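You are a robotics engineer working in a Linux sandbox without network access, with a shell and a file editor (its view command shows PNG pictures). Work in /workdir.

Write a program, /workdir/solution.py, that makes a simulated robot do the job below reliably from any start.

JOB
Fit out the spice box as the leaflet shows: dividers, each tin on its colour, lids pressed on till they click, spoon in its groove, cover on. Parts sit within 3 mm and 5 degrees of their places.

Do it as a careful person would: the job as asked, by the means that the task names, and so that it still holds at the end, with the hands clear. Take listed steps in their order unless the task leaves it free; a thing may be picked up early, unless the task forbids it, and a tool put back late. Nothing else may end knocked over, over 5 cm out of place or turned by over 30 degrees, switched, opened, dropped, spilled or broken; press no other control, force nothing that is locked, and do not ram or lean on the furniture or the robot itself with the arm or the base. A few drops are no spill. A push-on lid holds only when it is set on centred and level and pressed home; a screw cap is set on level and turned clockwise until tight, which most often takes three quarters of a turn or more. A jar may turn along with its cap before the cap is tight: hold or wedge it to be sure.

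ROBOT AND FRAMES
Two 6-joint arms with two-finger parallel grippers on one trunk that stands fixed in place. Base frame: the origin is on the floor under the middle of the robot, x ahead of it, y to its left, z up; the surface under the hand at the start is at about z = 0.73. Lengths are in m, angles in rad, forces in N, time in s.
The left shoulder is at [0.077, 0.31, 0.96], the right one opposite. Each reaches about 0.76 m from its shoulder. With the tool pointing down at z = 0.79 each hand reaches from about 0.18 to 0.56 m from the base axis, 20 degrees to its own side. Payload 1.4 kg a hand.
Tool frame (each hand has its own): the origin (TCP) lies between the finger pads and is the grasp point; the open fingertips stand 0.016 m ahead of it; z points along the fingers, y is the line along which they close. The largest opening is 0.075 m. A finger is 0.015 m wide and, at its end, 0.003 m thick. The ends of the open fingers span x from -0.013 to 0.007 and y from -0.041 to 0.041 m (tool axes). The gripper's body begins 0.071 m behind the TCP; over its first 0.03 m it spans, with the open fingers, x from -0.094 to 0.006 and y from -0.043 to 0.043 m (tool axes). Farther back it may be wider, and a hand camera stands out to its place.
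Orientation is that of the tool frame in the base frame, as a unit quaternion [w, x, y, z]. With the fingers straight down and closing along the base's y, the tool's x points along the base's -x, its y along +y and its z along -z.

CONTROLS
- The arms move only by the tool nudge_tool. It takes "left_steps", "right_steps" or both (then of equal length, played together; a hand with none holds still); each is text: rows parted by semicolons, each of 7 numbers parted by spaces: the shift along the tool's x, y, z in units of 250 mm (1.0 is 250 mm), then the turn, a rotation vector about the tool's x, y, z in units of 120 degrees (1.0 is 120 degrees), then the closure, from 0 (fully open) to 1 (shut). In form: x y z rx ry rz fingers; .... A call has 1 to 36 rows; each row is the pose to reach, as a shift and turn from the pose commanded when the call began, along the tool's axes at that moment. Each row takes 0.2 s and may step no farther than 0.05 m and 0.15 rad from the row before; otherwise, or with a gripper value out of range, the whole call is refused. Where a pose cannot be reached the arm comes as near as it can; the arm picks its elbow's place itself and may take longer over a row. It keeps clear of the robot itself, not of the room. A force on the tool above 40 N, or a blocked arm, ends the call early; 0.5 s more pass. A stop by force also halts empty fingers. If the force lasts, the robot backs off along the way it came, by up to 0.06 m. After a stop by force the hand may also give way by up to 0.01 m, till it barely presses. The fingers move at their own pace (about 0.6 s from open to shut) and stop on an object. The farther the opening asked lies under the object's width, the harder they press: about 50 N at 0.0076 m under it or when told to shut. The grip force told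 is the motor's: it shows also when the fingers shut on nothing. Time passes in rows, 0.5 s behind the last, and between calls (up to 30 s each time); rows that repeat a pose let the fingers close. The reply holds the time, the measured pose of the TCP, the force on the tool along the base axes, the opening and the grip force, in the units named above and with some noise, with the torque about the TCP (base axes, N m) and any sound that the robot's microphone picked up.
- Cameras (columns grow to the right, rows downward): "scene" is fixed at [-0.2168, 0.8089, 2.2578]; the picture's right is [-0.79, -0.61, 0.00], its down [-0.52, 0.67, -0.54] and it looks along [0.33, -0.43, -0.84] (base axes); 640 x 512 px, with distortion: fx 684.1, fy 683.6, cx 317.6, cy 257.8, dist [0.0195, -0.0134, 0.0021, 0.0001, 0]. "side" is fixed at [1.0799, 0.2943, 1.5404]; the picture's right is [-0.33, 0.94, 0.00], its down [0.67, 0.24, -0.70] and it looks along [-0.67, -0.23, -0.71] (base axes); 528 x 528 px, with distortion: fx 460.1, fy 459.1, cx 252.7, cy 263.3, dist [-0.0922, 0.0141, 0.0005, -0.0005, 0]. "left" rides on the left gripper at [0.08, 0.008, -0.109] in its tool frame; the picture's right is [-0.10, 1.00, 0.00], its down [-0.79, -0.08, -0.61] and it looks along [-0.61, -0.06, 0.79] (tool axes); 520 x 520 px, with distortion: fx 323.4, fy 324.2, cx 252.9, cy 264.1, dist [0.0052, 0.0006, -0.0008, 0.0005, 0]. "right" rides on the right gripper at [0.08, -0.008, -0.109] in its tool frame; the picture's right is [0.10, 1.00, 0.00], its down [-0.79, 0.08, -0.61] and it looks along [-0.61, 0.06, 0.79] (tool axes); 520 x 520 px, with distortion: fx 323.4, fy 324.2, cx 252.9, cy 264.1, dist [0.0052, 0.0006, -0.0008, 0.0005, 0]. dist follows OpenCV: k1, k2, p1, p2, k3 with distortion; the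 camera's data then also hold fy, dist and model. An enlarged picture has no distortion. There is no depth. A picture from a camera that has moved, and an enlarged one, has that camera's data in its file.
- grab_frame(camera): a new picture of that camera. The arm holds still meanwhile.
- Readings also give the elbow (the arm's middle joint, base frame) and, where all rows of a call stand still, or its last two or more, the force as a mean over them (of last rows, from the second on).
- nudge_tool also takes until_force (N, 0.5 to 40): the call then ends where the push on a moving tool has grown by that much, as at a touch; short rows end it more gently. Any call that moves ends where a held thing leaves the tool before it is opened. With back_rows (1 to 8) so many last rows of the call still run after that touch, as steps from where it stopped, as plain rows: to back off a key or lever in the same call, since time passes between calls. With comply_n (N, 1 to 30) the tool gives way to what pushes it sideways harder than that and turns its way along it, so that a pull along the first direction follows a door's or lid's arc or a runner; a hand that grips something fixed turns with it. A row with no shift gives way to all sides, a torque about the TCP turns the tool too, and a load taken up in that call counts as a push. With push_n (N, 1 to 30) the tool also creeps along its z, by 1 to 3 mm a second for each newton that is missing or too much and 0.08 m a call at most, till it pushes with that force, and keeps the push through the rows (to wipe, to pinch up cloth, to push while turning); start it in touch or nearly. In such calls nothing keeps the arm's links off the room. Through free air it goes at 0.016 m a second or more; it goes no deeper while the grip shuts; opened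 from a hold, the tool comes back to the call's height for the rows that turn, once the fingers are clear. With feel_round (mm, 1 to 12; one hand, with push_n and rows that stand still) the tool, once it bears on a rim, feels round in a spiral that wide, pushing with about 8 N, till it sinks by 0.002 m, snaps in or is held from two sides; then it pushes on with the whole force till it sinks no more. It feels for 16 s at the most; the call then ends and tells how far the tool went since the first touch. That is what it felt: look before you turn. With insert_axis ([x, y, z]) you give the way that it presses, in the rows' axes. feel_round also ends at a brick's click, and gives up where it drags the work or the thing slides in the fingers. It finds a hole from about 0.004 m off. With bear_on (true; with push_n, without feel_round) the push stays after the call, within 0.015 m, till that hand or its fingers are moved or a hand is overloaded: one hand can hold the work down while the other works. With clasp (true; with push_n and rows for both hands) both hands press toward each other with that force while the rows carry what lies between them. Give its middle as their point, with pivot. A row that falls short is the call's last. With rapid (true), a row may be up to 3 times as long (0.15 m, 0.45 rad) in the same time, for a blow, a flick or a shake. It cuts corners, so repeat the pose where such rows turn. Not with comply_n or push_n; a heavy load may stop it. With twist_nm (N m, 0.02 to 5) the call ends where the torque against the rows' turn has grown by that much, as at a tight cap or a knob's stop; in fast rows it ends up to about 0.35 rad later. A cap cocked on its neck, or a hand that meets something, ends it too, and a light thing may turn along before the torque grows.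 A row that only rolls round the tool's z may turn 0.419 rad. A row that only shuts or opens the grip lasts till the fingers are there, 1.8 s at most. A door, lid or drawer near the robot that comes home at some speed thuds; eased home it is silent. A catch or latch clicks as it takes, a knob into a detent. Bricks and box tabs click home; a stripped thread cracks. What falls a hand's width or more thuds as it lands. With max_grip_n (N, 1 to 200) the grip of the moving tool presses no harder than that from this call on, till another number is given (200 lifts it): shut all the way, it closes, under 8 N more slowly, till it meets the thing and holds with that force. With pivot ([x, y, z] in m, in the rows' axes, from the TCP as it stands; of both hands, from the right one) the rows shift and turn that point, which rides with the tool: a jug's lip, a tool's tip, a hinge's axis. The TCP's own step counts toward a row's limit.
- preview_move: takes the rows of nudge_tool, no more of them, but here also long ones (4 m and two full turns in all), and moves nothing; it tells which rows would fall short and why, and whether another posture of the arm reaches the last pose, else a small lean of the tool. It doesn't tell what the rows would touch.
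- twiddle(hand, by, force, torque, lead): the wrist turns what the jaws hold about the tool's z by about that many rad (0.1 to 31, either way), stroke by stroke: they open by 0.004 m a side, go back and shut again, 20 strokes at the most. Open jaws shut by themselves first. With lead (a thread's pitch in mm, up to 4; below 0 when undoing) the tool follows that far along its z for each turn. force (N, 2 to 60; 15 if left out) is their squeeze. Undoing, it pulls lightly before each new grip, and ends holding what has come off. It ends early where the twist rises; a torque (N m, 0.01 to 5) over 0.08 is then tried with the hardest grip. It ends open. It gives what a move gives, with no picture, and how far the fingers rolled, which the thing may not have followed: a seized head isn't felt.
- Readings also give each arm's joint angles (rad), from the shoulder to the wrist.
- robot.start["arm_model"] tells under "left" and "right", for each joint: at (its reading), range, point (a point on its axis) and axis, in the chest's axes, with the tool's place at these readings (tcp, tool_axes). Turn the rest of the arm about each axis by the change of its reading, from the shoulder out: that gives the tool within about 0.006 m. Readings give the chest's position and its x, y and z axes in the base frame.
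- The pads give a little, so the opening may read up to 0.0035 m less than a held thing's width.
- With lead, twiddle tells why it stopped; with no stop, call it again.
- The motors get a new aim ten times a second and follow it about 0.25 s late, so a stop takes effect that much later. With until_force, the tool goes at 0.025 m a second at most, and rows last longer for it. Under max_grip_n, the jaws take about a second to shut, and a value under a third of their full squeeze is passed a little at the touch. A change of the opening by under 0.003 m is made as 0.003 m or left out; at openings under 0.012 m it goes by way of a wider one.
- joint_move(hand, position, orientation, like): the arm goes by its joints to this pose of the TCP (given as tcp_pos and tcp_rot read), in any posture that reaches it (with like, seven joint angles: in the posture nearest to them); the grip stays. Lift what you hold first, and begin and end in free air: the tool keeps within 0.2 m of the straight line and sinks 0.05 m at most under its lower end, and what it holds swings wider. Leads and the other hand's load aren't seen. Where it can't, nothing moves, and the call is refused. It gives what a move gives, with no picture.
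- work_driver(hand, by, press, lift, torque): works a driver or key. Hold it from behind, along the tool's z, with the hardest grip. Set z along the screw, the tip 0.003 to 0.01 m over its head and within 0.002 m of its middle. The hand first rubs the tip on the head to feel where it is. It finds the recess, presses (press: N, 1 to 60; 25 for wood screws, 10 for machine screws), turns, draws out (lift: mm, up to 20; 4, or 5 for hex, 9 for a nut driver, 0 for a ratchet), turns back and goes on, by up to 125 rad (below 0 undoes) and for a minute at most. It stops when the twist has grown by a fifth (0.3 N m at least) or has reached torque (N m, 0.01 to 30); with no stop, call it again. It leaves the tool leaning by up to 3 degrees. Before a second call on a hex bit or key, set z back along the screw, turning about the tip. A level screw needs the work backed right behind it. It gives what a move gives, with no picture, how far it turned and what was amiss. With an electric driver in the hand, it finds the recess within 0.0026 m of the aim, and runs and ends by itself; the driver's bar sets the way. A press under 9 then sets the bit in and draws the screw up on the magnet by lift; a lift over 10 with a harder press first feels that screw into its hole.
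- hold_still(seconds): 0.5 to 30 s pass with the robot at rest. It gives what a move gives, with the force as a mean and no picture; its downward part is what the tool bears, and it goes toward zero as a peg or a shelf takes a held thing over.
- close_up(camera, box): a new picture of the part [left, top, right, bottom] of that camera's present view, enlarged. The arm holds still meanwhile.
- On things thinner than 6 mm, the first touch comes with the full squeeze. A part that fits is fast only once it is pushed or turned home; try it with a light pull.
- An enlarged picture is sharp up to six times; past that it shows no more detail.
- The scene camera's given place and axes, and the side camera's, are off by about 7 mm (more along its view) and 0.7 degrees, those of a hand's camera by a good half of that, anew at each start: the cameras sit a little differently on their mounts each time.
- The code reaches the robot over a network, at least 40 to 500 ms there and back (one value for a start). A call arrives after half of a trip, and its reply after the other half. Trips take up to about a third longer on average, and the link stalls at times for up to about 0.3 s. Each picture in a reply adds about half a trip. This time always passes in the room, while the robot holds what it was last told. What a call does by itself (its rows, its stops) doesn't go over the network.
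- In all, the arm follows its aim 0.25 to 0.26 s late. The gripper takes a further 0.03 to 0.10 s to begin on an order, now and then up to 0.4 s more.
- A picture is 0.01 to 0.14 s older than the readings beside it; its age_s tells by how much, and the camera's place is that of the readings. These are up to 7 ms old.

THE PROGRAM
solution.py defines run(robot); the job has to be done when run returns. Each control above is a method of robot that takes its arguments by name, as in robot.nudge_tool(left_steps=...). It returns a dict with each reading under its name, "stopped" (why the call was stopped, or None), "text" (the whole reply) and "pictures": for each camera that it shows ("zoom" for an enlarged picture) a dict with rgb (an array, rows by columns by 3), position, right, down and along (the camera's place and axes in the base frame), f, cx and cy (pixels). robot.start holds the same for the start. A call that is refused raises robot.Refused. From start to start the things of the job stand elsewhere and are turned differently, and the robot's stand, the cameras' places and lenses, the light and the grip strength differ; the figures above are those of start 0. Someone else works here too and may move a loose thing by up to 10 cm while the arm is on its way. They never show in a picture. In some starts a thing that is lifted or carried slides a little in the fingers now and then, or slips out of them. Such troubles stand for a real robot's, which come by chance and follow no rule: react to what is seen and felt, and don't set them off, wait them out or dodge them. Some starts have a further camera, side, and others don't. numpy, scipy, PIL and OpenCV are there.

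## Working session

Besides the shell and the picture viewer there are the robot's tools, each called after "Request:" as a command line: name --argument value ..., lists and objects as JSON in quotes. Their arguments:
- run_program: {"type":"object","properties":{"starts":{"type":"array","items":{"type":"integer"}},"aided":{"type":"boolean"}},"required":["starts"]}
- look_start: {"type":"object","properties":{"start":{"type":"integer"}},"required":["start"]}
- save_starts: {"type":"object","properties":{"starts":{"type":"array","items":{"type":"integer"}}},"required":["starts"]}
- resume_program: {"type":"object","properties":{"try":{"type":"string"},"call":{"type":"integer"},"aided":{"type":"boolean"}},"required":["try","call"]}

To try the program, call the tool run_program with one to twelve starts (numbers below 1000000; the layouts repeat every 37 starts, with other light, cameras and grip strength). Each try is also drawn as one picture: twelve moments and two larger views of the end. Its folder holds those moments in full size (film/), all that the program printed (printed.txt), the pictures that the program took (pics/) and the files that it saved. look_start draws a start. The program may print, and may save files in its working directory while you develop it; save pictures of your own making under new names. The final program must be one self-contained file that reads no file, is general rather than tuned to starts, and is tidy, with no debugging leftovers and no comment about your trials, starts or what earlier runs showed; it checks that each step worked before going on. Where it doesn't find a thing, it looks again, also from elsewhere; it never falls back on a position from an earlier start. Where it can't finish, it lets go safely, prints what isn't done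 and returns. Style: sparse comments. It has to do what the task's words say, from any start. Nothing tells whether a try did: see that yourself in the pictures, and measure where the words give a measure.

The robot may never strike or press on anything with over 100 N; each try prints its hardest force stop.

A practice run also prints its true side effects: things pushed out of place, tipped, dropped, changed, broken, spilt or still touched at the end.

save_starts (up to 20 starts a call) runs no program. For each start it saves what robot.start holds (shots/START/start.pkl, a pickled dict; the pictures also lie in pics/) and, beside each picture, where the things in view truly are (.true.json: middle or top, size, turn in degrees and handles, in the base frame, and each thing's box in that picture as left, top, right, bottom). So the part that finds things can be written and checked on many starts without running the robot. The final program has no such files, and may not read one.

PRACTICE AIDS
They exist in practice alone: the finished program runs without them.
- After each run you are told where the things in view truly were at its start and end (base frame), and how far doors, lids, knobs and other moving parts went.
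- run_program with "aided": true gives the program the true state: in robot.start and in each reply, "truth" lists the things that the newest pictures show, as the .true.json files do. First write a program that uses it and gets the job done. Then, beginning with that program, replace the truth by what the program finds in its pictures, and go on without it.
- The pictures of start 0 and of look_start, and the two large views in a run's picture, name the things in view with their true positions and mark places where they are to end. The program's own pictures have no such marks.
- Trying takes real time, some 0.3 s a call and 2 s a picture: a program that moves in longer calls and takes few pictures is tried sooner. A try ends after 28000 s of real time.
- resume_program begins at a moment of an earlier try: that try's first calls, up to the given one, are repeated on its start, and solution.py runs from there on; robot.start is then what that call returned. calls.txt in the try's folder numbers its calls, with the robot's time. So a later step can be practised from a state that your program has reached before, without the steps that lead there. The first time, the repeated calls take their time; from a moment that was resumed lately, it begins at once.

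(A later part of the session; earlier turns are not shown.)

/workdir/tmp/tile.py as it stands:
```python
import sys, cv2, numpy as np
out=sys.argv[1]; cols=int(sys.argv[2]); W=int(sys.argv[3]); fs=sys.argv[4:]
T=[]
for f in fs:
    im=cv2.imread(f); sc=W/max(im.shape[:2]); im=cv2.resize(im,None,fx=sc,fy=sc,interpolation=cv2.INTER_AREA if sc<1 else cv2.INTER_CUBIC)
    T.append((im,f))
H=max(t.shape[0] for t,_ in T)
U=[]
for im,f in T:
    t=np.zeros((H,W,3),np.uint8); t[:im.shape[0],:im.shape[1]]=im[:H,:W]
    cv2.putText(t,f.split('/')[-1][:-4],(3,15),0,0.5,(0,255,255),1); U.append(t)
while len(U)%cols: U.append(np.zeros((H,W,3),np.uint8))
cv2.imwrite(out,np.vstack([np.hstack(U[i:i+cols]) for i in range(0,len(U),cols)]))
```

View /workdir/tmp/a.png

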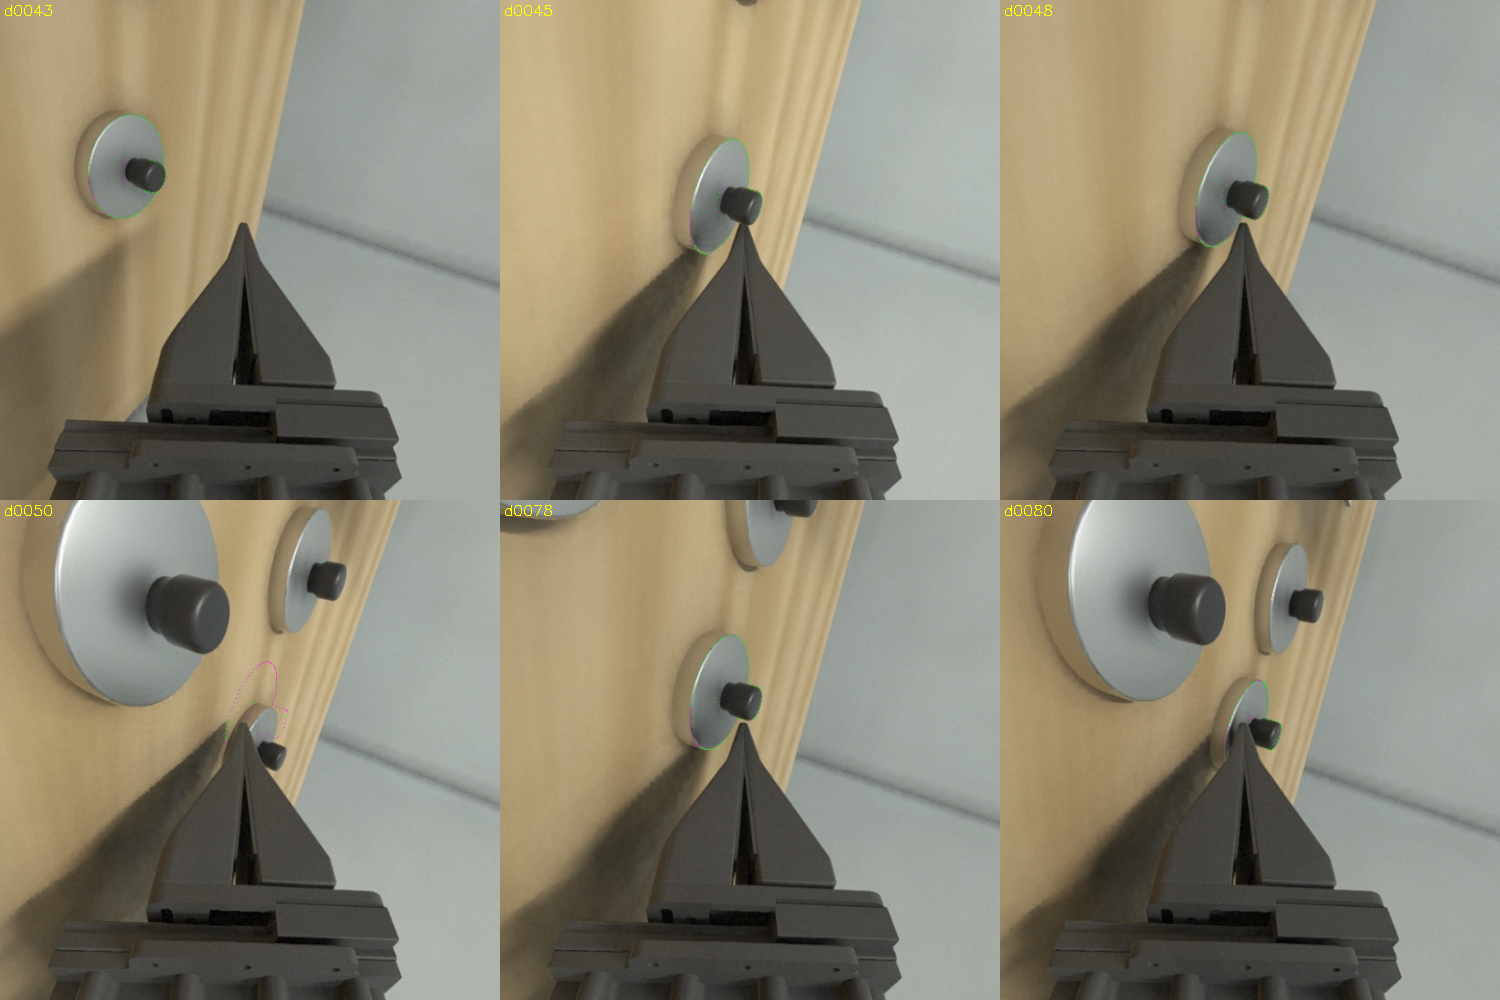

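Request:
run_program --starts '[8,16,17,18,19,20,21,23]'

```text
start 8: the program ran to its end; ended at 373 s after 188 calls; force stops 0; side effects: none; picture: runs/041_start8/film.png
truly, at the start (base frame, m): spice box middle [0.571, 0.105, 0.749], turned -88.0 degrees; long divider middle [0.462, 0.37, 0.749], turned -90.0 degrees; short divider middle [0.428, 0.371, 0.749], turned -90.0 degrees; short divider middle [0.394, 0.371, 0.749], turned -90.0 degrees; cardamom tin middle [0.385, -0.329, 0.751], turned -69.0 degrees; ginger tin middle [0.342, -0.25, 0.751], turned -82.0 degrees; cinnamon tin middle [0.672, -0.352, 0.751], turned 140.0 degrees; cloves tin middle [0.58, -0.33, 0.751], turned 118.0 degrees; pepper tin middle [0.406, -0.169, 0.751], turned -166.0 degrees; fennel tin middle [0.736, -0.208, 0.751], turned 28.0 degrees; steel spice spoon middle [0.397, 0.163, 0.74], turned -84.0 degrees; spice box cover middle [0.617, 0.421, 0.768], turned -172.0 degrees; tin lid middle [0.554, -0.089, 0.742], turned -77.0 degrees; tin lid middle [0.521, -0.19, 0.742], turned 25.0 degrees; tin lid middle [0.49, -0.279, 0.742], turned -78.0 degrees; tin lid middle [0.631, -0.114, 0.742], turned -96.0 degrees
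truly, at the end (base frame, m): spice box middle [0.556, 0.138, 0.749], turned -84.0 degrees; long divider middle [0.463, 0.377, 0.749], turned -90.0 degrees; short divider middle [0.429, 0.37, 0.749], turned -90.0 degrees; short divider middle [0.395, 0.371, 0.749], turned -90.0 degrees; cardamom tin middle [0.385, -0.329, 0.751], turned -69.0 degrees; ginger tin middle [0.342, -0.25, 0.751], turned -82.0 degrees; cinnamon tin middle [0.672, -0.352, 0.751], turned 140.0 degrees; cloves tin middle [0.58, -0.33, 0.751], turned 118.0 degrees; pepper tin middle [0.406, -0.169, 0.751], turned -166.0 degrees; fennel tin middle [0.736, -0.208, 0.751], turned 28.0 degrees; steel spice spoon middle [0.397, 0.163, 0.74], turned -84.0 degrees; spice box cover middle [0.617, 0.421, 0.768], turned -172.0 degrees; tin lid middle [0.554, -0.089, 0.742], turned -77.0 degrees; tin lid middle [0.521, -0.19, 0.742], turned 25.0 degrees; tin lid middle [0.49, -0.279, 0.742], turned -78.0 degrees; tin lid middle [0.631, -0.114, 0.742], turned -96.0 degrees
S@41 STOPPED the long divider could not be put in its place
left: ['long divider', 'short divider', 'short divider', 'red tin', 'yellow tin', 'green tin', 'blue tin', 'black tin', 'purple tin', 'lid', 'lid', 'lid', 'lid', 'lid', 'lid', 'spoon', 'cover']

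start 16: the program ran to its end; ended at 1744 s after 894 calls; force stops 0; side effects: none; picture: runs/041_start16/film.png
truly, at the start (base frame, m): spice box middle [0.358, 0.154, 0.749], turned -96.0 degrees; long divider middle [0.281, 0.395, 0.749], turned -85.0 degrees; short divider middle [0.247, 0.392, 0.749], turned -85.0 degrees; short divider middle [0.213, 0.389, 0.749], turned -85.0 degrees; cardamom tin middle [0.375, -0.335, 0.751], turned -44.0 degrees; ginger tin middle [0.188, 0.016, 0.751], turned 66.0 degrees; cinnamon tin middle [0.342, -0.025, 0.751], turned 29.0 degrees; cloves tin middle [0.392, -0.243, 0.751], turned 45.0 degrees; pepper tin middle [0.243, -0.195, 0.751], turned 89.0 degrees; fennel tin middle [0.245, -0.073, 0.751], turned -78.0 degrees; steel spice spoon middle [0.204, 0.257, 0.733], turned -126.0 degrees; spice box cover middle [0.429, 0.438, 0.768], turned -86.0 degrees; tin lid middle [0.515, -0.292, 0.742], turned -6.0 degrees; tin lid middle [0.367, -0.137, 0.742], turned -66.0 degrees; tin lid middle [0.238, -0.333, 0.742], turned -115.0 degrees; tin lid middle [0.429, -0.026, 0.742], turned -43.0 degrees
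truly, at the end (base frame, m): spice box middle [0.358, 0.154, 0.749], turned -96.0 degrees; long divider middle [0.376, 0.152, 0.753], turned 84.0 degrees; short divider middle [0.373, 0.122, 0.753], turned 174.0 degrees; short divider middle [0.379, 0.183, 0.753], turned -6.0 degrees; cardamom tin middle [0.411, 0.21, 0.761], turned 102.0 degrees; ginger tin middle [0.407, 0.149, 0.761], turned 91.0 degrees; cinnamon tin middle [0.399, 0.09, 0.761], turned 23.0 degrees; cloves tin middle [0.353, 0.216, 0.761], turned 84.0 degrees; pepper tin middle [0.345, 0.157, 0.761], turned 55.0 degrees; fennel tin middle [0.339, 0.097, 0.761], turned -67.0 degrees; steel spice spoon middle [0.298, 0.161, 0.763], turned -96.0 degrees; spice box cover middle [0.358, 0.153, 0.798], turned -96.0 degrees; tin lid middle [0.399, 0.09, 0.787], turned 49.0 degrees; tin lid middle [0.411, 0.21, 0.787], turned 4.0 degrees; tin lid middle [0.339, 0.097, 0.787], turned 163.0 degrees; tin lid middle [0.353, 0.216, 0.787], turned 86.0 degrees
S@41 d0@68 d1@94 d2@125 t3@150 t4@262 t5@311 t6@336 t7@370 t8@406 l9@452 l10@499 l9@518 l11@564 l10@587 l9@632 l12@678 l10@704 l13@779 l14@841 s15@866 c16@892 left: []

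start 17: the program ran to its end; ended at 1525 s after 835 calls; force stops 0; side effects: none; picture: runs/041_start17/film.png
truly, at the start (base frame, m): spice box middle [0.523, 0.133, 0.749], turned 174.0 degrees; long divider middle [0.402, 0.412, 0.749], turned -77.0 degrees; short divider middle [0.369, 0.404, 0.749], turned -77.0 degrees; short divider middle [0.336, 0.397, 0.749], turned -77.0 degrees; cardamom tin middle [0.444, -0.283, 0.751], turned 58.0 degrees; ginger tin middle [0.372, 0.0, 0.751], turned -82.0 degrees; cinnamon tin middle [0.542, -0.343, 0.751], turned -34.0 degrees; cloves tin middle [0.338, -0.312, 0.751], turned -158.0 degrees; pepper tin middle [0.322, -0.112, 0.751], turned -141.0 degrees; fennel tin middle [0.347, -0.191, 0.751], turned 69.0 degrees; steel spice spoon middle [0.359, 0.209, 0.739], turned 53.0 degrees; spice box cover middle [0.536, 0.421, 0.768], turned -91.0 degrees; tin lid middle [0.581, -0.033, 0.742], turned 45.0 degrees; tin lid middle [0.459, -0.014, 0.742], turned 75.0 degrees; tin lid middle [0.67, -0.247, 0.742], turned 56.0 degrees; tin lid middle [0.703, -0.128, 0.742], turned 76.0 degrees
truly, at the end (base frame, m): spice box middle [0.523, 0.133, 0.749], turned 174.0 degrees; long divider middle [0.522, 0.115, 0.753], turned 174.0 degrees; short divider middle [0.491, 0.118, 0.753], turned -96.0 degrees; short divider middle [0.551, 0.111, 0.753], turned -96.0 degrees; cardamom tin middle [0.577, 0.078, 0.761], turned 110.0 degrees; ginger tin middle [0.518, 0.085, 0.761], turned -85.0 degrees; cinnamon tin middle [0.459, 0.092, 0.761], turned 6.0 degrees; cloves tin middle [0.585, 0.138, 0.761], turned -117.0 degrees; pepper tin middle [0.525, 0.145, 0.761], turned -133.0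 degrees; fennel tin middle [0.464, 0.151, 0.761], turned 93.0 degrees; spice box cover middle [0.523, 0.13, 0.802], turned 173.0 degrees; tin lid middle [0.585, 0.138, 0.787], turned 40.0 degrees; tin lid middle [0.525, 0.145, 0.787], turned 99.0 degrees; tin lid middle [0.464, 0.151, 0.787], turned 126.0 degrees; tin lid middle [0.577, 0.078, 0.787], turned 131.0 degrees; tin lid middle [0.518, 0.085, 0.787], turned -28.0 degrees
S@41 d0@71 d1@100 d2@134 t3@191 t4@217 t3@241 t4@257 t5@310 t6@351 t7@381 t8@427 l10@478 l9@527 l10@555 l11@613 l12@653 l13@709 l14@769 s15@801 c16@833 left: []

start 18: the program ran to its end; ended at 192 s after 90 calls; force stops 0; side effects: none; picture: runs/041_start18/film.png
truly, at the start (base frame, m): spice box middle [0.558, 0.104, 0.749], turned -7.0 degrees; long divider middle [0.437, 0.368, 0.749], turned -82.0 degrees; short divider middle [0.403, 0.363, 0.749], turned -82.0 degrees; short divider middle [0.37, 0.358, 0.749], turned -82.0 degrees; cardamom tin middle [0.482, -0.186, 0.751], turned -145.0 degrees; ginger tin middle [0.349, -0.06, 0.751], turned -154.0 degrees; cinnamon tin middle [0.35, -0.367, 0.751], turned -166.0 degrees; cloves tin middle [0.754, -0.285, 0.751], turned -26.0 degrees; pepper tin middle [0.387, -0.197, 0.751], turned 170.0 degrees; fennel tin middle [0.428, -0.282, 0.751], turned 25.0 degrees; steel spice spoon middle [0.379, 0.191, 0.733], turned 57.0 degrees; spice box cover middle [0.606, 0.411, 0.768], turned 1.0 degrees; tin lid middle [0.564, -0.055, 0.742], turned 166.0 degrees; tin lid middle [0.646, -0.284, 0.742], turned 75.0 degrees; tin lid middle [0.564, -0.354, 0.742], turned 16.0 degrees; tin lid middle [0.469, -0.042, 0.742], turned 161.0 degrees
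truly, at the end (base frame, m): spice box middle [0.548, 0.108, 0.749], turned -5.0 degrees; long divider middle [0.55, 0.127, 0.753], turned 175.0 degrees; short divider middle [0.405, 0.363, 0.749], turned -82.0 degrees; short divider middle [0.373, 0.358, 0.749], turned -82.0 degrees; cardamom tin middle [0.482, -0.186, 0.751], turned -145.0 degrees; ginger tin middle [0.349, -0.06, 0.751], turned -154.0 degrees; cinnamon tin middle [0.35, -0.367, 0.751], turned -166.0 degrees; cloves tin middle [0.754, -0.285, 0.751], turned -26.0 degrees; pepper tin middle [0.387, -0.197, 0.751], turned 170.0 degrees; fennel tin middle [0.428, -0.282, 0.751], turned 25.0 degrees; steel spice spoon middle [0.379, 0.191, 0.733], turned 57.0 degrees; spice box cover middle [0.606, 0.411, 0.768], turned 1.0 degrees; tin lid middle [0.564, -0.055, 0.742], turned 166.0 degrees; tin lid middle [0.646, -0.284, 0.742], turned 75.0 degrees; tin lid middle [0.564, -0.354, 0.742], turned 16.0 degrees; tin lid middle [0.469, -0.042, 0.742], turned 161.0 degrees
S@41 d0@88 STOPPED the short divider could not be put in its place
left: ['short divider', 'short divider', 'red tin', 'yellow tin', 'green tin', 'blue tin', 'black tin', 'purple tin', 'lid', 'lid', 'lid', 'lid', 'lid', 'lid', 'spoon', 'cover']

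start 19: the program ran to its end; ended at 1499 s after 864 calls; force stops 0; side effects: none; picture: runs/041_start19/film.png
truly, at the start (base frame, m): spice box middle [0.371, 0.101, 0.749], turned -82.0 degrees; long divider middle [0.279, 0.337, 0.749], turned -101.0 degrees; short divider middle [0.245, 0.344, 0.749], turned -101.0 degrees; short divider middle [0.212, 0.35, 0.749], turned -101.0 degrees; cardamom tin middle [0.296, -0.149, 0.751], turned -56.0 degrees; ginger tin middle [0.327, -0.067, 0.751], turned -35.0 degrees; cinnamon tin middle [0.315, -0.234, 0.751], turned 0.0 degrees; cloves tin middle [0.592, -0.352, 0.751], turned -50.0 degrees; pepper tin middle [0.204, -0.184, 0.751], turned 14.0 degrees; fennel tin middle [0.395, -0.182, 0.751], turned -168.0 degrees; steel spice spoon middle [0.233, -0.07, 0.733], turned -94.0 degrees; spice box cover middle [0.427, 0.398, 0.768], turned -86.0 degrees; tin lid middle [0.409, -0.105, 0.742], turned -104.0 degrees; tin lid middle [0.224, -0.274, 0.742], turned 32.0 degrees; tin lid middle [0.357, -0.348, 0.742], turned -13.0 degrees; tin lid middle [0.506, -0.068, 0.742], turned 19.0 degrees
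truly, at the end (base frame, m): spice box middle [0.37, 0.102, 0.749], turned -82.0 degrees; long divider middle [0.388, 0.104, 0.753], turned 98.0 degrees; short divider middle [0.392, 0.075, 0.753], turned -172.0 degrees; short divider middle [0.384, 0.134, 0.753], turned -172.0 degrees; cardamom tin middle [0.409, 0.169, 0.761], turned -31.0 degrees; ginger tin middle [0.417, 0.108, 0.761], turned 33.0 degrees; cinnamon tin middle [0.426, 0.05, 0.761], turned 23.0 degrees; cloves tin middle [0.349, 0.159, 0.761], turned 4.0 degrees; pepper tin middle [0.358, 0.102, 0.761], turned -157.0 degrees; fennel tin middle [0.365, 0.041, 0.761], turned -130.0 degrees; steel spice spoon middle [0.309, 0.093, 0.763], turned -82.0 degrees; spice box cover middle [0.429, 0.398, 0.768], turned -86.0 degrees; tin lid middle [0.409, 0.169, 0.787], turned 67.0 degrees; tin lid middle [0.426, 0.05, 0.787], turned 100.0 degrees; tin lid middle [0.365, 0.041, 0.787], turned 146.0 degrees; tin lid middle [0.349, 0.159, 0.787], turned 42.0 degrees
S@41 d0@73 d1@104 d2@135 t3@163 t4@190 t5@239 t6@268 t5@294 t7@326 t4@344 t8@406 l9@458 l10@501 l11@543 l12@586 l10@614 l12@646 l13@709 l14@750 s15@781 STOPPED the cover could not be put in its place
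left: ['cover']

start 20: the program ran to its end; ended at 1858 s after 1214 calls; force stops 1, the hardest at 44 N; side effects: none; picture: runs/041_start20/film.png
truly, at the start (base frame, m): spice box middle [0.506, 0.155, 0.749], turned -91.0 degrees; long divider middle [0.391, 0.382, 0.749], turned -93.0 degrees; short divider middle [0.357, 0.384, 0.749], turned -93.0 degrees; short divider middle [0.323, 0.385, 0.749], turned -93.0 degrees; cardamom tin middle [0.318, -0.088, 0.751], turned -104.0 degrees; ginger tin middle [0.317, -0.001, 0.751], turned -17.0 degrees; cinnamon tin middle [0.452, -0.295, 0.751], turned -97.0 degrees; cloves tin middle [0.433, -0.007, 0.751], turned 99.0 degrees; pepper tin middle [0.335, -0.19, 0.751], turned 141.0 degrees; fennel tin middle [0.582, -0.208, 0.751], turned -174.0 degrees; steel spice spoon middle [0.279, 0.247, 0.739], turned 26.0 degrees; spice box cover middle [0.532, 0.443, 0.768], turned -97.0 degrees; tin lid middle [0.462, -0.217, 0.742], turned -44.0 degrees; tin lid middle [0.712, -0.168, 0.742], turned 162.0 degrees; tin lid middle [0.437, -0.084, 0.742], turned -93.0 degrees; tin lid middle [0.532, -0.022, 0.742], turned 114.0 degrees
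truly, at the end (base frame, m): spice box middle [0.506, 0.155, 0.749], turned -91.0 degrees; long divider middle [0.524, 0.155, 0.753], turned -91.0 degrees; short divider middle [0.524, 0.125, 0.753], turned 179.0 degrees; short divider middle [0.524, 0.184, 0.753], turned 179.0 degrees; cardamom tin middle [0.552, 0.214, 0.761], turned -86.0 degrees; ginger tin middle [0.551, 0.154, 0.761], turned 10.0 degrees; cinnamon tin middle [0.552, 0.094, 0.761], turned -52.0 degrees; cloves tin middle [0.494, 0.216, 0.761], turned 97.0 degrees; pepper tin middle [0.492, 0.155, 0.761], turned -147.0 degrees; fennel tin middle [0.493, 0.096, 0.761], turned -144.0 degrees; steel spice spoon middle [0.444, 0.16, 0.763], turned -91.0 degrees; spice box cover middle [0.532, 0.443, 0.768], turned -97.0 degrees; tin lid middle [0.493, 0.096, 0.787], turned 120.0 degrees; tin lid middle [0.552, 0.094, 0.787], turned -139.0 degrees; tin lid middle [0.494, 0.216, 0.787], turned -62.0 degrees; tin lid middle [0.492, 0.155, 0.787], turned 128.0 degrees
S@41 d0@68 d1@96 d2@130 t3@166 t4@212 t4@269 t5@291 t6@320 t4@339 t5@433 t7@457 t8@492 l9@681 l10@737 l9@785 l11@868 l11@987 l12@1013 l13@1066 l14@1123 STOPPED the spoon could not be put in its place
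left: ['spoon', 'cover']

start 21: the program ran to its end; ended at 1550 s after 891 calls; force stops 0; side effects: none; picture: runs/041_start21/film.png
truly, at the start (base frame, m): spice box middle [0.387, 0.134, 0.749], turned -147.0 degrees; long divider middle [0.296, 0.368, 0.749], turned -71.0 degrees; short divider middle [0.264, 0.357, 0.749], turned -71.0 degrees; short divider middle [0.232, 0.345, 0.749], turned -71.0 degrees; cardamom tin middle [0.576, -0.128, 0.751], turned 27.0 degrees; ginger tin middle [0.289, -0.287, 0.751], turned -28.0 degrees; cinnamon tin middle [0.21, -0.099, 0.751], turned -126.0 degrees; cloves tin middle [0.469, -0.275, 0.751], turned -110.0 degrees; pepper tin middle [0.368, -0.335, 0.751], turned -112.0 degrees; fennel tin middle [0.197, 0.03, 0.751], turned -59.0 degrees; steel spice spoon middle [0.213, 0.185, 0.744], turned -92.0 degrees; spice box cover middle [0.463, 0.481, 0.768], turned -13.0 degrees; tin lid middle [0.31, -0.088, 0.742], turned -92.0 degrees; tin lid middle [0.41, -0.192, 0.742], turned -168.0 degrees; tin lid middle [0.207, -0.32, 0.742], turned 179.0 degrees; tin lid middle [0.392, -0.085, 0.742], turned 172.0 degrees
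truly, at the end (base frame, m): spice box middle [0.387, 0.134, 0.749], turned -147.0 degrees; long divider middle [0.397, 0.119, 0.753], turned 33.0 degrees; short divider middle [0.372, 0.103, 0.753], turned -57.0 degrees; short divider middle [0.422, 0.135, 0.753], turned -57.0 degrees; cardamom tin middle [0.463, 0.126, 0.761], turned 74.0 degrees; ginger tin middle [0.413, 0.092, 0.761], turned 112.0 degrees; cinnamon tin middle [0.362, 0.061, 0.761], turned -92.0 degrees; cloves tin middle [0.429, 0.177, 0.761], turned -16.0 degrees; pepper tin middle [0.381, 0.145, 0.761], turned -50.0 degrees; fennel tin middle [0.33, 0.112, 0.761], turned -39.0 degrees; steel spice spoon middle [0.354, 0.185, 0.763], turned -148.0 degrees; spice box cover middle [0.387, 0.133, 0.798], turned -147.0 degrees; tin lid middle [0.429, 0.177, 0.787], turned -43.0 degrees; tin lid middle [0.33, 0.112, 0.787], turned -14.0 degrees; tin lid middle [0.463, 0.126, 0.787], turned -168.0 degrees; tin lid middle [0.362, 0.061, 0.787], turned 165.0 degrees
S@41 d0@71 d1@112 d2@147 t3@203 t4@237 t5@272 t6@373 t7@401 t8@436 l12@480 l9@535 l10@576 l11@617 l12@688 l13@725 l14@819 l11@841 s15@866 c16@889 left: []

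start 23: the program ran to its end; ended at 1090 s after 606 calls; force stops 39, the hardest at 40 N; side effects: none; picture: runs/041_start23/film.png
truly, at the start (base frame, m): spice box middle [0.498, 0.08, 0.749], turned 88.0 degrees; long divider middle [0.434, 0.36, 0.749], turned -88.0 degrees; short divider middle [0.4, 0.359, 0.749], turned -88.0 degrees; short divider middle [0.366, 0.357, 0.749], turned -88.0 degrees; cardamom tin middle [0.351, -0.349, 0.751], turned -56.0 degrees; ginger tin middle [0.439, -0.205, 0.751], turned -7.0 degrees; cinnamon tin middle [0.368, -0.236, 0.751], turned 7.0 degrees; cloves tin middle [0.524, -0.265, 0.751], turned 50.0 degrees; pepper tin middle [0.493, -0.341, 0.751], turned 10.0 degrees; fennel tin middle [0.438, -0.083, 0.751], turned -87.0 degrees; steel spice spoon middle [0.362, -0.061, 0.733], turned -84.0 degrees; spice box cover middle [0.565, 0.368, 0.768], turned 89.0 degrees; tin lid middle [0.571, -0.071, 0.742], turned 18.0 degrees; tin lid middle [0.658, 0.043, 0.742], turned 86.0 degrees; tin lid middle [0.791, -0.277, 0.742], turned 33.0 degrees; tin lid middle [0.669, -0.027, 0.742], turned 91.0 degrees
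truly, at the end (base frame, m): spice box middle [0.498, 0.08, 0.749], turned 88.0 degrees; long divider middle [0.481, 0.081, 0.753], turned 88.0 degrees; short divider middle [0.481, 0.11, 0.753], turned 178.0 degrees; short divider middle [0.479, 0.051, 0.753], turned 178.0 degrees; cardamom tin middle [0.447, 0.023, 0.761], turned 5.0 degrees; ginger tin middle [0.45, 0.08, 0.761], turned 21.0 degrees; cinnamon tin middle [0.45, 0.14, 0.761], turned 36.0 degrees; cloves tin middle [0.508, 0.019, 0.761], turned 93.0 degrees; pepper tin middle [0.51, 0.079, 0.761], turned 53.0 degrees; fennel tin middle [0.511, 0.14, 0.761], turned -89.0 degrees; steel spice spoon middle [0.362, -0.061, 0.733], turned -84.0 degrees; spice box cover middle [0.565, 0.368, 0.768], turned 89.0 degrees; tin lid middle [0.45, 0.08, 0.787], turned 31.0 degrees; tin lid middle [0.652, 0.04, 0.742], turned 85.0 degrees; tin lid middle [0.791, -0.277, 0.742], turned 33.0 degrees; tin lid middle [0.669, -0.027, 0.742], turned 91.0 degrees
S@41 d0@71 d1@109 d2@143 t3@200 t4@253 t5@290 t6@318 t7@355 t8@447 l10@488 l9@533 STOPPED the lid of the red tin could not be put in its place
left: ['lid of the red tin', 'lid of the blue tin', 'lid of the black tin', 'lid of the purple tin', 'spoon', 'cover']
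```

```bash
cd /workdir; ls runs/041_start8 | grep -v '^d0' ; f(){ sed 's/|[^|]*| F/F/' | cut -c1-150; }; echo == 8; head -60 runs/041_start8/notes.txt | f; echo == 18; head -42 runs/041_start18/notes.txt | f
```

```text
calls.txt
film
film.png
log.pkl
notes.txt
pics
printed.txt
solution.py
== 8
survey ['rac37', 'red52', 'yel48', 'gre50', 'blu63', 'bla42', 'pur62', 'lid88', 'lid86', 'lid85', 'lid85', 'lid80', 'lid79', 'spo77', 'cov40']
box left draw cost -1.54 -42.2 15.8 0.0 0.0 0.0 0.0
 seen 0.77/450 -1.2 0.7 0.3 -0.0 0.0 0.1 c 43
 seen 0.68/358 1.3 -0.1 -0.3 0.0 -0.1 -0.1 c 45
 trim 2 -0.1 0.8 0.3 0.1
   sag 2.1
   sag 2.4
   sag 1.4
   sag -0.2
 drawn -23.5 1.0 0.0 -0.3 -5.4 0.2 [9.7, -3.7, 1.0]
 find box 0 2 0.63 c 57
long divider left final cost 3.09 lean 20 bend 1.17 0.66 t 95.2 call 57
 rack 0.75/551 3.3 -0.2 -1.0 0.1 0.0 0.1
 seen 0.76/183 -0.4 0.0 -0.1 -0.0 0.0 -0.0 c 59
 seen 0.67/138 -0.3 0.6 -0.1 -0.0 0.0 0.1 c 61
 trim 0 0.4 0.1 0.4 0.1
 grip 0.0043 56.9
  obs 2.5 -0.6 52.7 -0.5 -0.1 -0.7 | 0.70/216 0.4 -0.2 0.9 -0.2 0.1 0.1 F 1.5 c 67
  obs -0.1 -1.6 33.7 0.0 -0.1 -0.0 | 0.77/217 -0.1 -0.2 0.8 -0.3 0.3 0.0 F 1.5 c 70
  obs -5.3 -3.3 25.7 -0.4 1.8 0.1 | 0.74/212 -1.1 -0.3 0.7 -0.3 1.1 0.0 F 1.2 c 73
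  obs -1.6 -0.7 22.6 -0.2 3.6 0.1 | 0.74/217 -1.3 -0.4 0.7 -0.4 1.7 0.0 F 1.7 c 76
  obs -1.3 -0.4 24.3 -0.4 2.5 -0.0 | 0.72/207 -2.1 -0.4 0.7 -0.5 1.7 0.0 F 2.0 c 79
  obs -0.6 -0.5 24.2 -0.5 2.5 0.0 | 0.78/220 -4.7 -0.5 0.7 -0.6 2.3 0.1 F 2.8 c 82
  obs 0.3 0.6 23.1 -0.2 3.1 0.1 | 0.74/217 -4.9 -0.5 0.7 -0.6 2.7 0.1 F 1.5 c 85
  obs 1.6 -0.4 23.7 -0.3 2.7 0.1 | 0.76/218 -5.0 -0.5 0.7 -0.6 3.3 0.1 F 2.6 c 88
  obs -0.8 0.7 23.6 -0.3 2.9 -0.1 | 0.75/220 -5.0 -0.5 1.4 -0.7 3.4 0.1 F -0.2 c 91
  obs 1.6 -0.5 23.1 -0.1 3.1 -0.1 | 0.73/213 -5.2 -0.5 0.9 -0.7 4.5 0.1 F 2.6 c 94
  obs -0.1 -1.1 23.8 -0.2 2.7 0.3 | 0.72/211 -5.4 -0.5 0.8 -0.6 4.9 0.1 F 3.0 c 97
  obs 0.0 2.1 23.3 -0.2 3.1 -0.2 | 0.69/207 -5.6 -0.5 1.1 -0.6 5.9 0.1 F 3.1 c 100
  obs -1.2 -0.9 22.3 -0.4 3.7 0.0 | 0.73/223 -5.9 -0.5 1.2 -0.6 7.0 0.1 F 2.7 c 103
  obs 2.1 -0.6 23.1 -0.3 3.0 -0.1 | 0.71/214 -6.0 -0.5 0.8 -0.6 8.3 0.2 F 1.1 c 106
  obs 0.5 0.4 23.5 -0.5 3.1 -0.1 | 0.70/219 -6.4 -0.4 1.5 -0.6 9.7 0.1 F 1.2 c 109
  obs -0.3 -0.3 22.8 -0.4 3.4 0.6 | 0.73/222 -6.8 -0.4 1.8 -0.6 11.4 0.2 F 1.0 c 112
TROUBLE the long divider does not go into its slots c 112
  obs -1.3 2.6 52.6 0.4 -0.2 -0.5 | 0.75/230 -6.7 -0.3 2.2 -0.6 11.3 0.2 F 0.4 c 116
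  obs -1.0 -0.4 31.7 0.2 -0.2 -0.1 | 0.69/215 -6.8 -0.4 1.8 -0.6 11.5 0.2 F 0.5 c 119
  obs -2.7 -2.6 23.1 -0.1 3.3 0.3 | 0.73/227 -7.4 -0.4 2.3 -0.6 13.8 0.2 F 2.2 c 122
  obs -1.2 -1.9 23.3 -0.2 3.9 0.1 | 0.73/230 -7.7 -0.4 2.4 -0.6 16.1 0.2 F 0.7 c 125
  obs 0.3 1.1 19.7 0.2 5.3 0.1 | 0.73/229 -8.7 -0.3 3.6 -0.5 20.2 0.3 F 1.4 c 128
  obs -0.8 0.1 19.4 -0.2 5.5 0.2 | 0.78/248 -9.4 -0.3 4.5 -0.4 24.1 0.4 F 1.5 c 131
  obs 0.8 4.6 23.0 -0.3 5.9 -0.4 | 0.76/240 -10.2 -0.1 5.5 -0.3 28.5 0.4 F 1.0 c 134
  obs 1.7 11.3 18.1 -0.0 6.3 -0.0 | 0.83/262 -10.9 0.0 6.5 -0.3 32.8 0.5 F -0.1 c 137
  obs 1.1 12.4 17.7 -1.0 6.7 0.2 | 0.83/265 -11.7 -0.0 7.6 -0.2 36.2 0.5 F 4.2 c 140
  obs 2.7 17.1 21.3 -0.8 4.1 -0.4 | 0.84/254 -11.5 -0.1 7.0 -0.4 36.5 0.5 F 3.7 c 143
  obs 2.6 16.8 21.3 -0.9 4.1 -0.2 | 0.84/260 -11.5 -0.1 7.2 -0.5 36.4 0.5 F 6.2 c 146
  obs 2.6 15.7 21.3 -0.8 4.1 0.1 | 0.84/260 -11.4 -0.1 7.1 -0.5 36.0 0.5 F 7.9 c 149
  obs 2.4 15.4 21.3 -0.5 4.2 0.0 | 0.83/260 -11.5 -0.2 7.2 -0.6 35.3 0.4 F 11.8 c 152
  obs 1.6 14.2 17.6 0.1 6.5 -0.2 | 0.84/264 -11.5 -0.1 7.4 -0.5 36.2 0.4 F 5.9 c 155
  obs 1.1 13.1 17.0 -0.1 7.0 -0.3 | 0.86/266 -12.0 -0.1 7.9 -0.5 37.8 0.4 F 5.5 c 158
  obs 1.1 12.0 16.7 -0.5 7.1 -0.2 | 0.85/263 -12.0 -0.1 8.2 -0.6 39.2 0.4 F 7.0 c 161
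TROUBLE the long divider does not go into its slots c 161
SHORT t: 330.3
TROUBLE a pose is out of the left arm's reach c 163
SHORT t: 332.8
TROUBLE a pose is out of the left arm's reach c 165
SHORT t: 335.0
TROUBLE a pose is out of the left arm's reach c 167
SHORT t: 337.3
TROUBLE a pose is out of the left arm's reach c 169
SHORT t: 339.4
== 18
survey ['rac58', 'red42', 'yel57', 'gre60', 'blu64', 'bla54', 'pur59', 'lid88', 'lid86', 'lid86', 'lid83', 'lid83', 'lid80', 'spo88', 'cov44']
box left draw cost -1.60 -42.6 14.5 0.0 0.0 0.0 0.0
 seen 0.68/395 -0.1 -0.4 -0.5 0.1 0.0 0.0 c 43
 seen 0.64/312 0.4 1.3 -0.0 -0.0 0.0 0.0 c 45
 trim 0 -0.5 1.6 -0.5 -0.2
   sag 2.8
   sag 3.0
   sag 1.8
   sag 0.3
 drawn -24.2 -0.6 0.2 -0.0 -5.2 -0.2 [8.7, -2.4, 0.3]
 find box 0 2 0.64 c 55
long divider left final cost 1.23 lean 15 bend 1.49 0.83 t 108.8 call 55
 rack 0.76/568 -0.7 0.6 0.3 0.3 0.0 0.2
 seen 0.75/181 -0.6 0.1 -0.1 -0.0 -0.0 -0.1 c 57
 seen 0.67/164 0.6 0.3 -0.3 -0.0 0.0 -0.0 c 59
 trim 0 -0.2 -1.2 -0.3 -0.1
 grip 0.0043 57.2
  obs -1.2 1.5 50.0 0.4 2.0 0.8 | 0.90/297 -1.8 -0.2 -4.4 -0.1 2.1 -0.1 F 1.0 c 65
  obs -0.7 -0.4 34.5 0.2 0.1 -0.2 | 0.88/294 -2.2 -0.2 -4.0 -0.0 2.1 -0.2 F 2.7 c 68
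  obs 5.7 0.2 25.2 0.2 -2.2 -0.1 | 0.86/290 -1.8 -0.3 -3.3 -0.0 0.7 -0.3 F 1.0 c 71
  obs 3.3 2.4 23.9 0.6 -3.2 0.5 | 0.87/286 -1.4 -0.4 -3.0 -0.0 -0.5 -0.2 F 3.9 c 74
  obs -0.6 -0.3 20.7 0.1 -1.9 -0.2 | 0.87/284 -1.5 -0.3 -3.0 -0.0 -0.3 -0.3 F 0.1 c 77
  obs -0.8 -0.4 10.2 0.3 -0.1 -0.2 | 0.89/287 -1.5 -0.2 -3.1 -0.1 -0.3 -0.2 F 0.3 c 80
  obs 0.1 -0.0 0.3 -0.0 -0.1 0.0 | 0.95/234 -1.2 -0.1 -3.2 -0.1 -0.3 -0.1 F 1.7 c 83
  rests 0.1 0.3 -0.2 0.3 0.1 0.2 | 0.93/423 | 0.74/524 0.0 0.1 0.2 0.0 -0.0 0.0 0.90/488 0.2 -0.1 1.5 -0.0 -0.1 -0.1 c 87
   others
TROUBLE the short divider is out of reach c 88
TROUBLE the short divider is out of reach c 88
TROUBLE the short divider is out of reach c 88
TROUBLE the short divider is out of reach c 88
TROUBLE the short divider is out of reach c 88
TROUBLE the short divider is out of reach c 88
TROUBLE the short divider is out of reach c 88
TROUBLE the short divider is out of reach c 88
TROUBLE the short divider is out of reach c 88
TROUBLE the short divider is out of reach c 88
TROUBLE the short divider is out of reach c 88
TROUBLE the short divider is out of reach c 88
TROUBLE the short divider is out of reach c 88
TROUBLE the short divider is out of reach c 88
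```

```bash
cd /workdir && sed -n 17,33p runs/041_start8/notes.txt | cut -c1-230; ./py tmp/tile.py tmp/a.png 2 900 runs/041_start8/d00{70,73,76,82,85,94}.png
```

```text
 grip 0.0043 56.9
  obs 2.5 -0.6 52.7 -0.5 -0.1 -0.7 | 0.70/216 0.4 -0.2 0.9 -0.2 0.1 0.1 | 0.97/531 0.2 0.2 0.3 -0.1 -0.0 0.0 0.82/576 -1.5 -3.4 -1.7 -0.1 -0.1 0.4 | F 1.5 c 67
  obs -0.1 -1.6 33.7 0.0 -0.1 -0.0 | 0.77/217 -0.1 -0.2 0.8 -0.3 0.3 0.0 | 0.72/481 0.2 0.1 0.1 0.1 0.0 -0.1 0.97/469 1.1 -0.6 -0.3 0.0 0.0 -0.1 | F 1.5 c 70
  obs -5.3 -3.3 25.7 -0.4 1.8 0.1 | 0.74/212 -1.1 -0.3 0.7 -0.3 1.1 0.0 | 0.73/473 -0.0 0.3 0.2 0.1 0.0 -0.0 0.96/445 -0.3 -0.3 -0.1 -0.0 0.0 -0.0 | F 1.2 c 73
  obs -1.6 -0.7 22.6 -0.2 3.6 0.1 | 0.74/217 -1.3 -0.4 0.7 -0.4 1.7 0.0 | 0.70/450 0.1 0.2 0.2 0.1 0.0 -0.0 0.96/441 0.1 -0.4 0.4 0.1 0.1 -0.1 | F 1.7 c 76
  obs -1.3 -0.4 24.3 -0.4 2.5 -0.0 | 0.72/207 -2.1 -0.4 0.7 -0.5 1.7 0.0 | 0.70/457 0.3 0.4 0.3 0.1 0.0 -0.0 0.96/438 -0.4 -0.2 -0.1 0.0 0.1 0.0 | F 2.0 c 79
  obs -0.6 -0.5 24.2 -0.5 2.5 0.0 | 0.78/220 -4.7 -0.5 0.7 -0.6 2.3 0.1 | 0.72/469 0.1 0.1 0.3 0.1 0.0 -0.0 0.95/437 0.3 -0.3 -0.2 0.0 -0.0 -0.0 | F 2.8 c 82
  obs 0.3 0.6 23.1 -0.2 3.1 0.1 | 0.74/217 -4.9 -0.5 0.7 -0.6 2.7 0.1 | 0.71/463 0.1 0.0 0.2 0.1 0.0 -0.0 0.96/443 -0.3 0.0 0.4 0.0 0.0 -0.0 | F 1.5 c 85
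  obs 1.6 -0.4 23.7 -0.3 2.7 0.1 | 0.76/218 -5.0 -0.5 0.7 -0.6 3.3 0.1 | 0.72/465 0.2 0.1 0.2 0.1 0.0 -0.0 0.95/442 -0.0 -0.4 -0.2 -0.0 -0.0 0.0 | F 2.6 c 88
  obs -0.8 0.7 23.6 -0.3 2.9 -0.1 | 0.75/220 -5.0 -0.5 1.4 -0.7 3.4 0.1 | 0.71/461 0.1 0.0 0.2 0.1 0.0 -0.0 0.96/440 -0.4 0.4 0.4 0.0 0.1 0.0 | F -0.2 c 91
  obs 1.6 -0.5 23.1 -0.1 3.1 -0.1 | 0.73/213 -5.2 -0.5 0.9 -0.7 4.5 0.1 | 0.71/464 0.1 0.1 0.2 0.1 0.0 -0.0 0.94/433 0.3 -0.3 0.0 -0.0 -0.1 0.0 | F 2.6 c 94
  obs -0.1 -1.1 23.8 -0.2 2.7 0.3 | 0.72/211 -5.4 -0.5 0.8 -0.6 4.9 0.1 | 0.72/467 0.2 -0.0 0.2 0.1 0.0 0.0 0.95/446 -0.0 -0.3 -0.2 -0.0 -0.0 -0.0 | F 3.0 c 97
  obs 0.0 2.1 23.3 -0.2 3.1 -0.2 | 0.69/207 -5.6 -0.5 1.1 -0.6 5.9 0.1 | 0.72/467 0.0 0.0 0.2 0.1 0.0 -0.0 0.95/444 -0.1 0.4 -0.1 0.0 0.0 0.0 | F 3.1 c 100
  obs -1.2 -0.9 22.3 -0.4 3.7 0.0 | 0.73/223 -5.9 -0.5 1.2 -0.6 7.0 0.1 | 0.71/463 0.1 0.0 0.2 0.1 0.0 -0.0 0.95/439 -0.3 -0.0 0.2 -0.0 0.0 -0.0 | F 2.7 c 103
  obs 2.1 -0.6 23.1 -0.3 3.0 -0.1 | 0.71/214 -6.0 -0.5 0.8 -0.6 8.3 0.2 | 0.72/470 0.0 0.1 0.2 0.1 0.0 -0.0 0.94/426 0.1 -0.6 -0.5 -0.0 -0.0 0.0 | F 1.1 c 106
  obs 0.5 0.4 23.5 -0.5 3.1 -0.1 | 0.70/219 -6.4 -0.4 1.5 -0.6 9.7 0.1 | 0.73/471 -0.0 0.0 0.2 0.1 0.0 -0.0 0.94/421 0.3 0.5 0.3 0.0 -0.1 0.0 | F 1.2 c 109
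  obs -0.3 -0.3 22.8 -0.4 3.4 0.6 | 0.73/222 -6.8 -0.4 1.8 -0.6 11.4 0.2 | 0.72/470 0.1 -0.0 0.2 0.1 0.0 0.0 0.93/415 -0.0 -0.2 0.1 -0.0 -0.0 -0.1 | F 1.0 c 112
```

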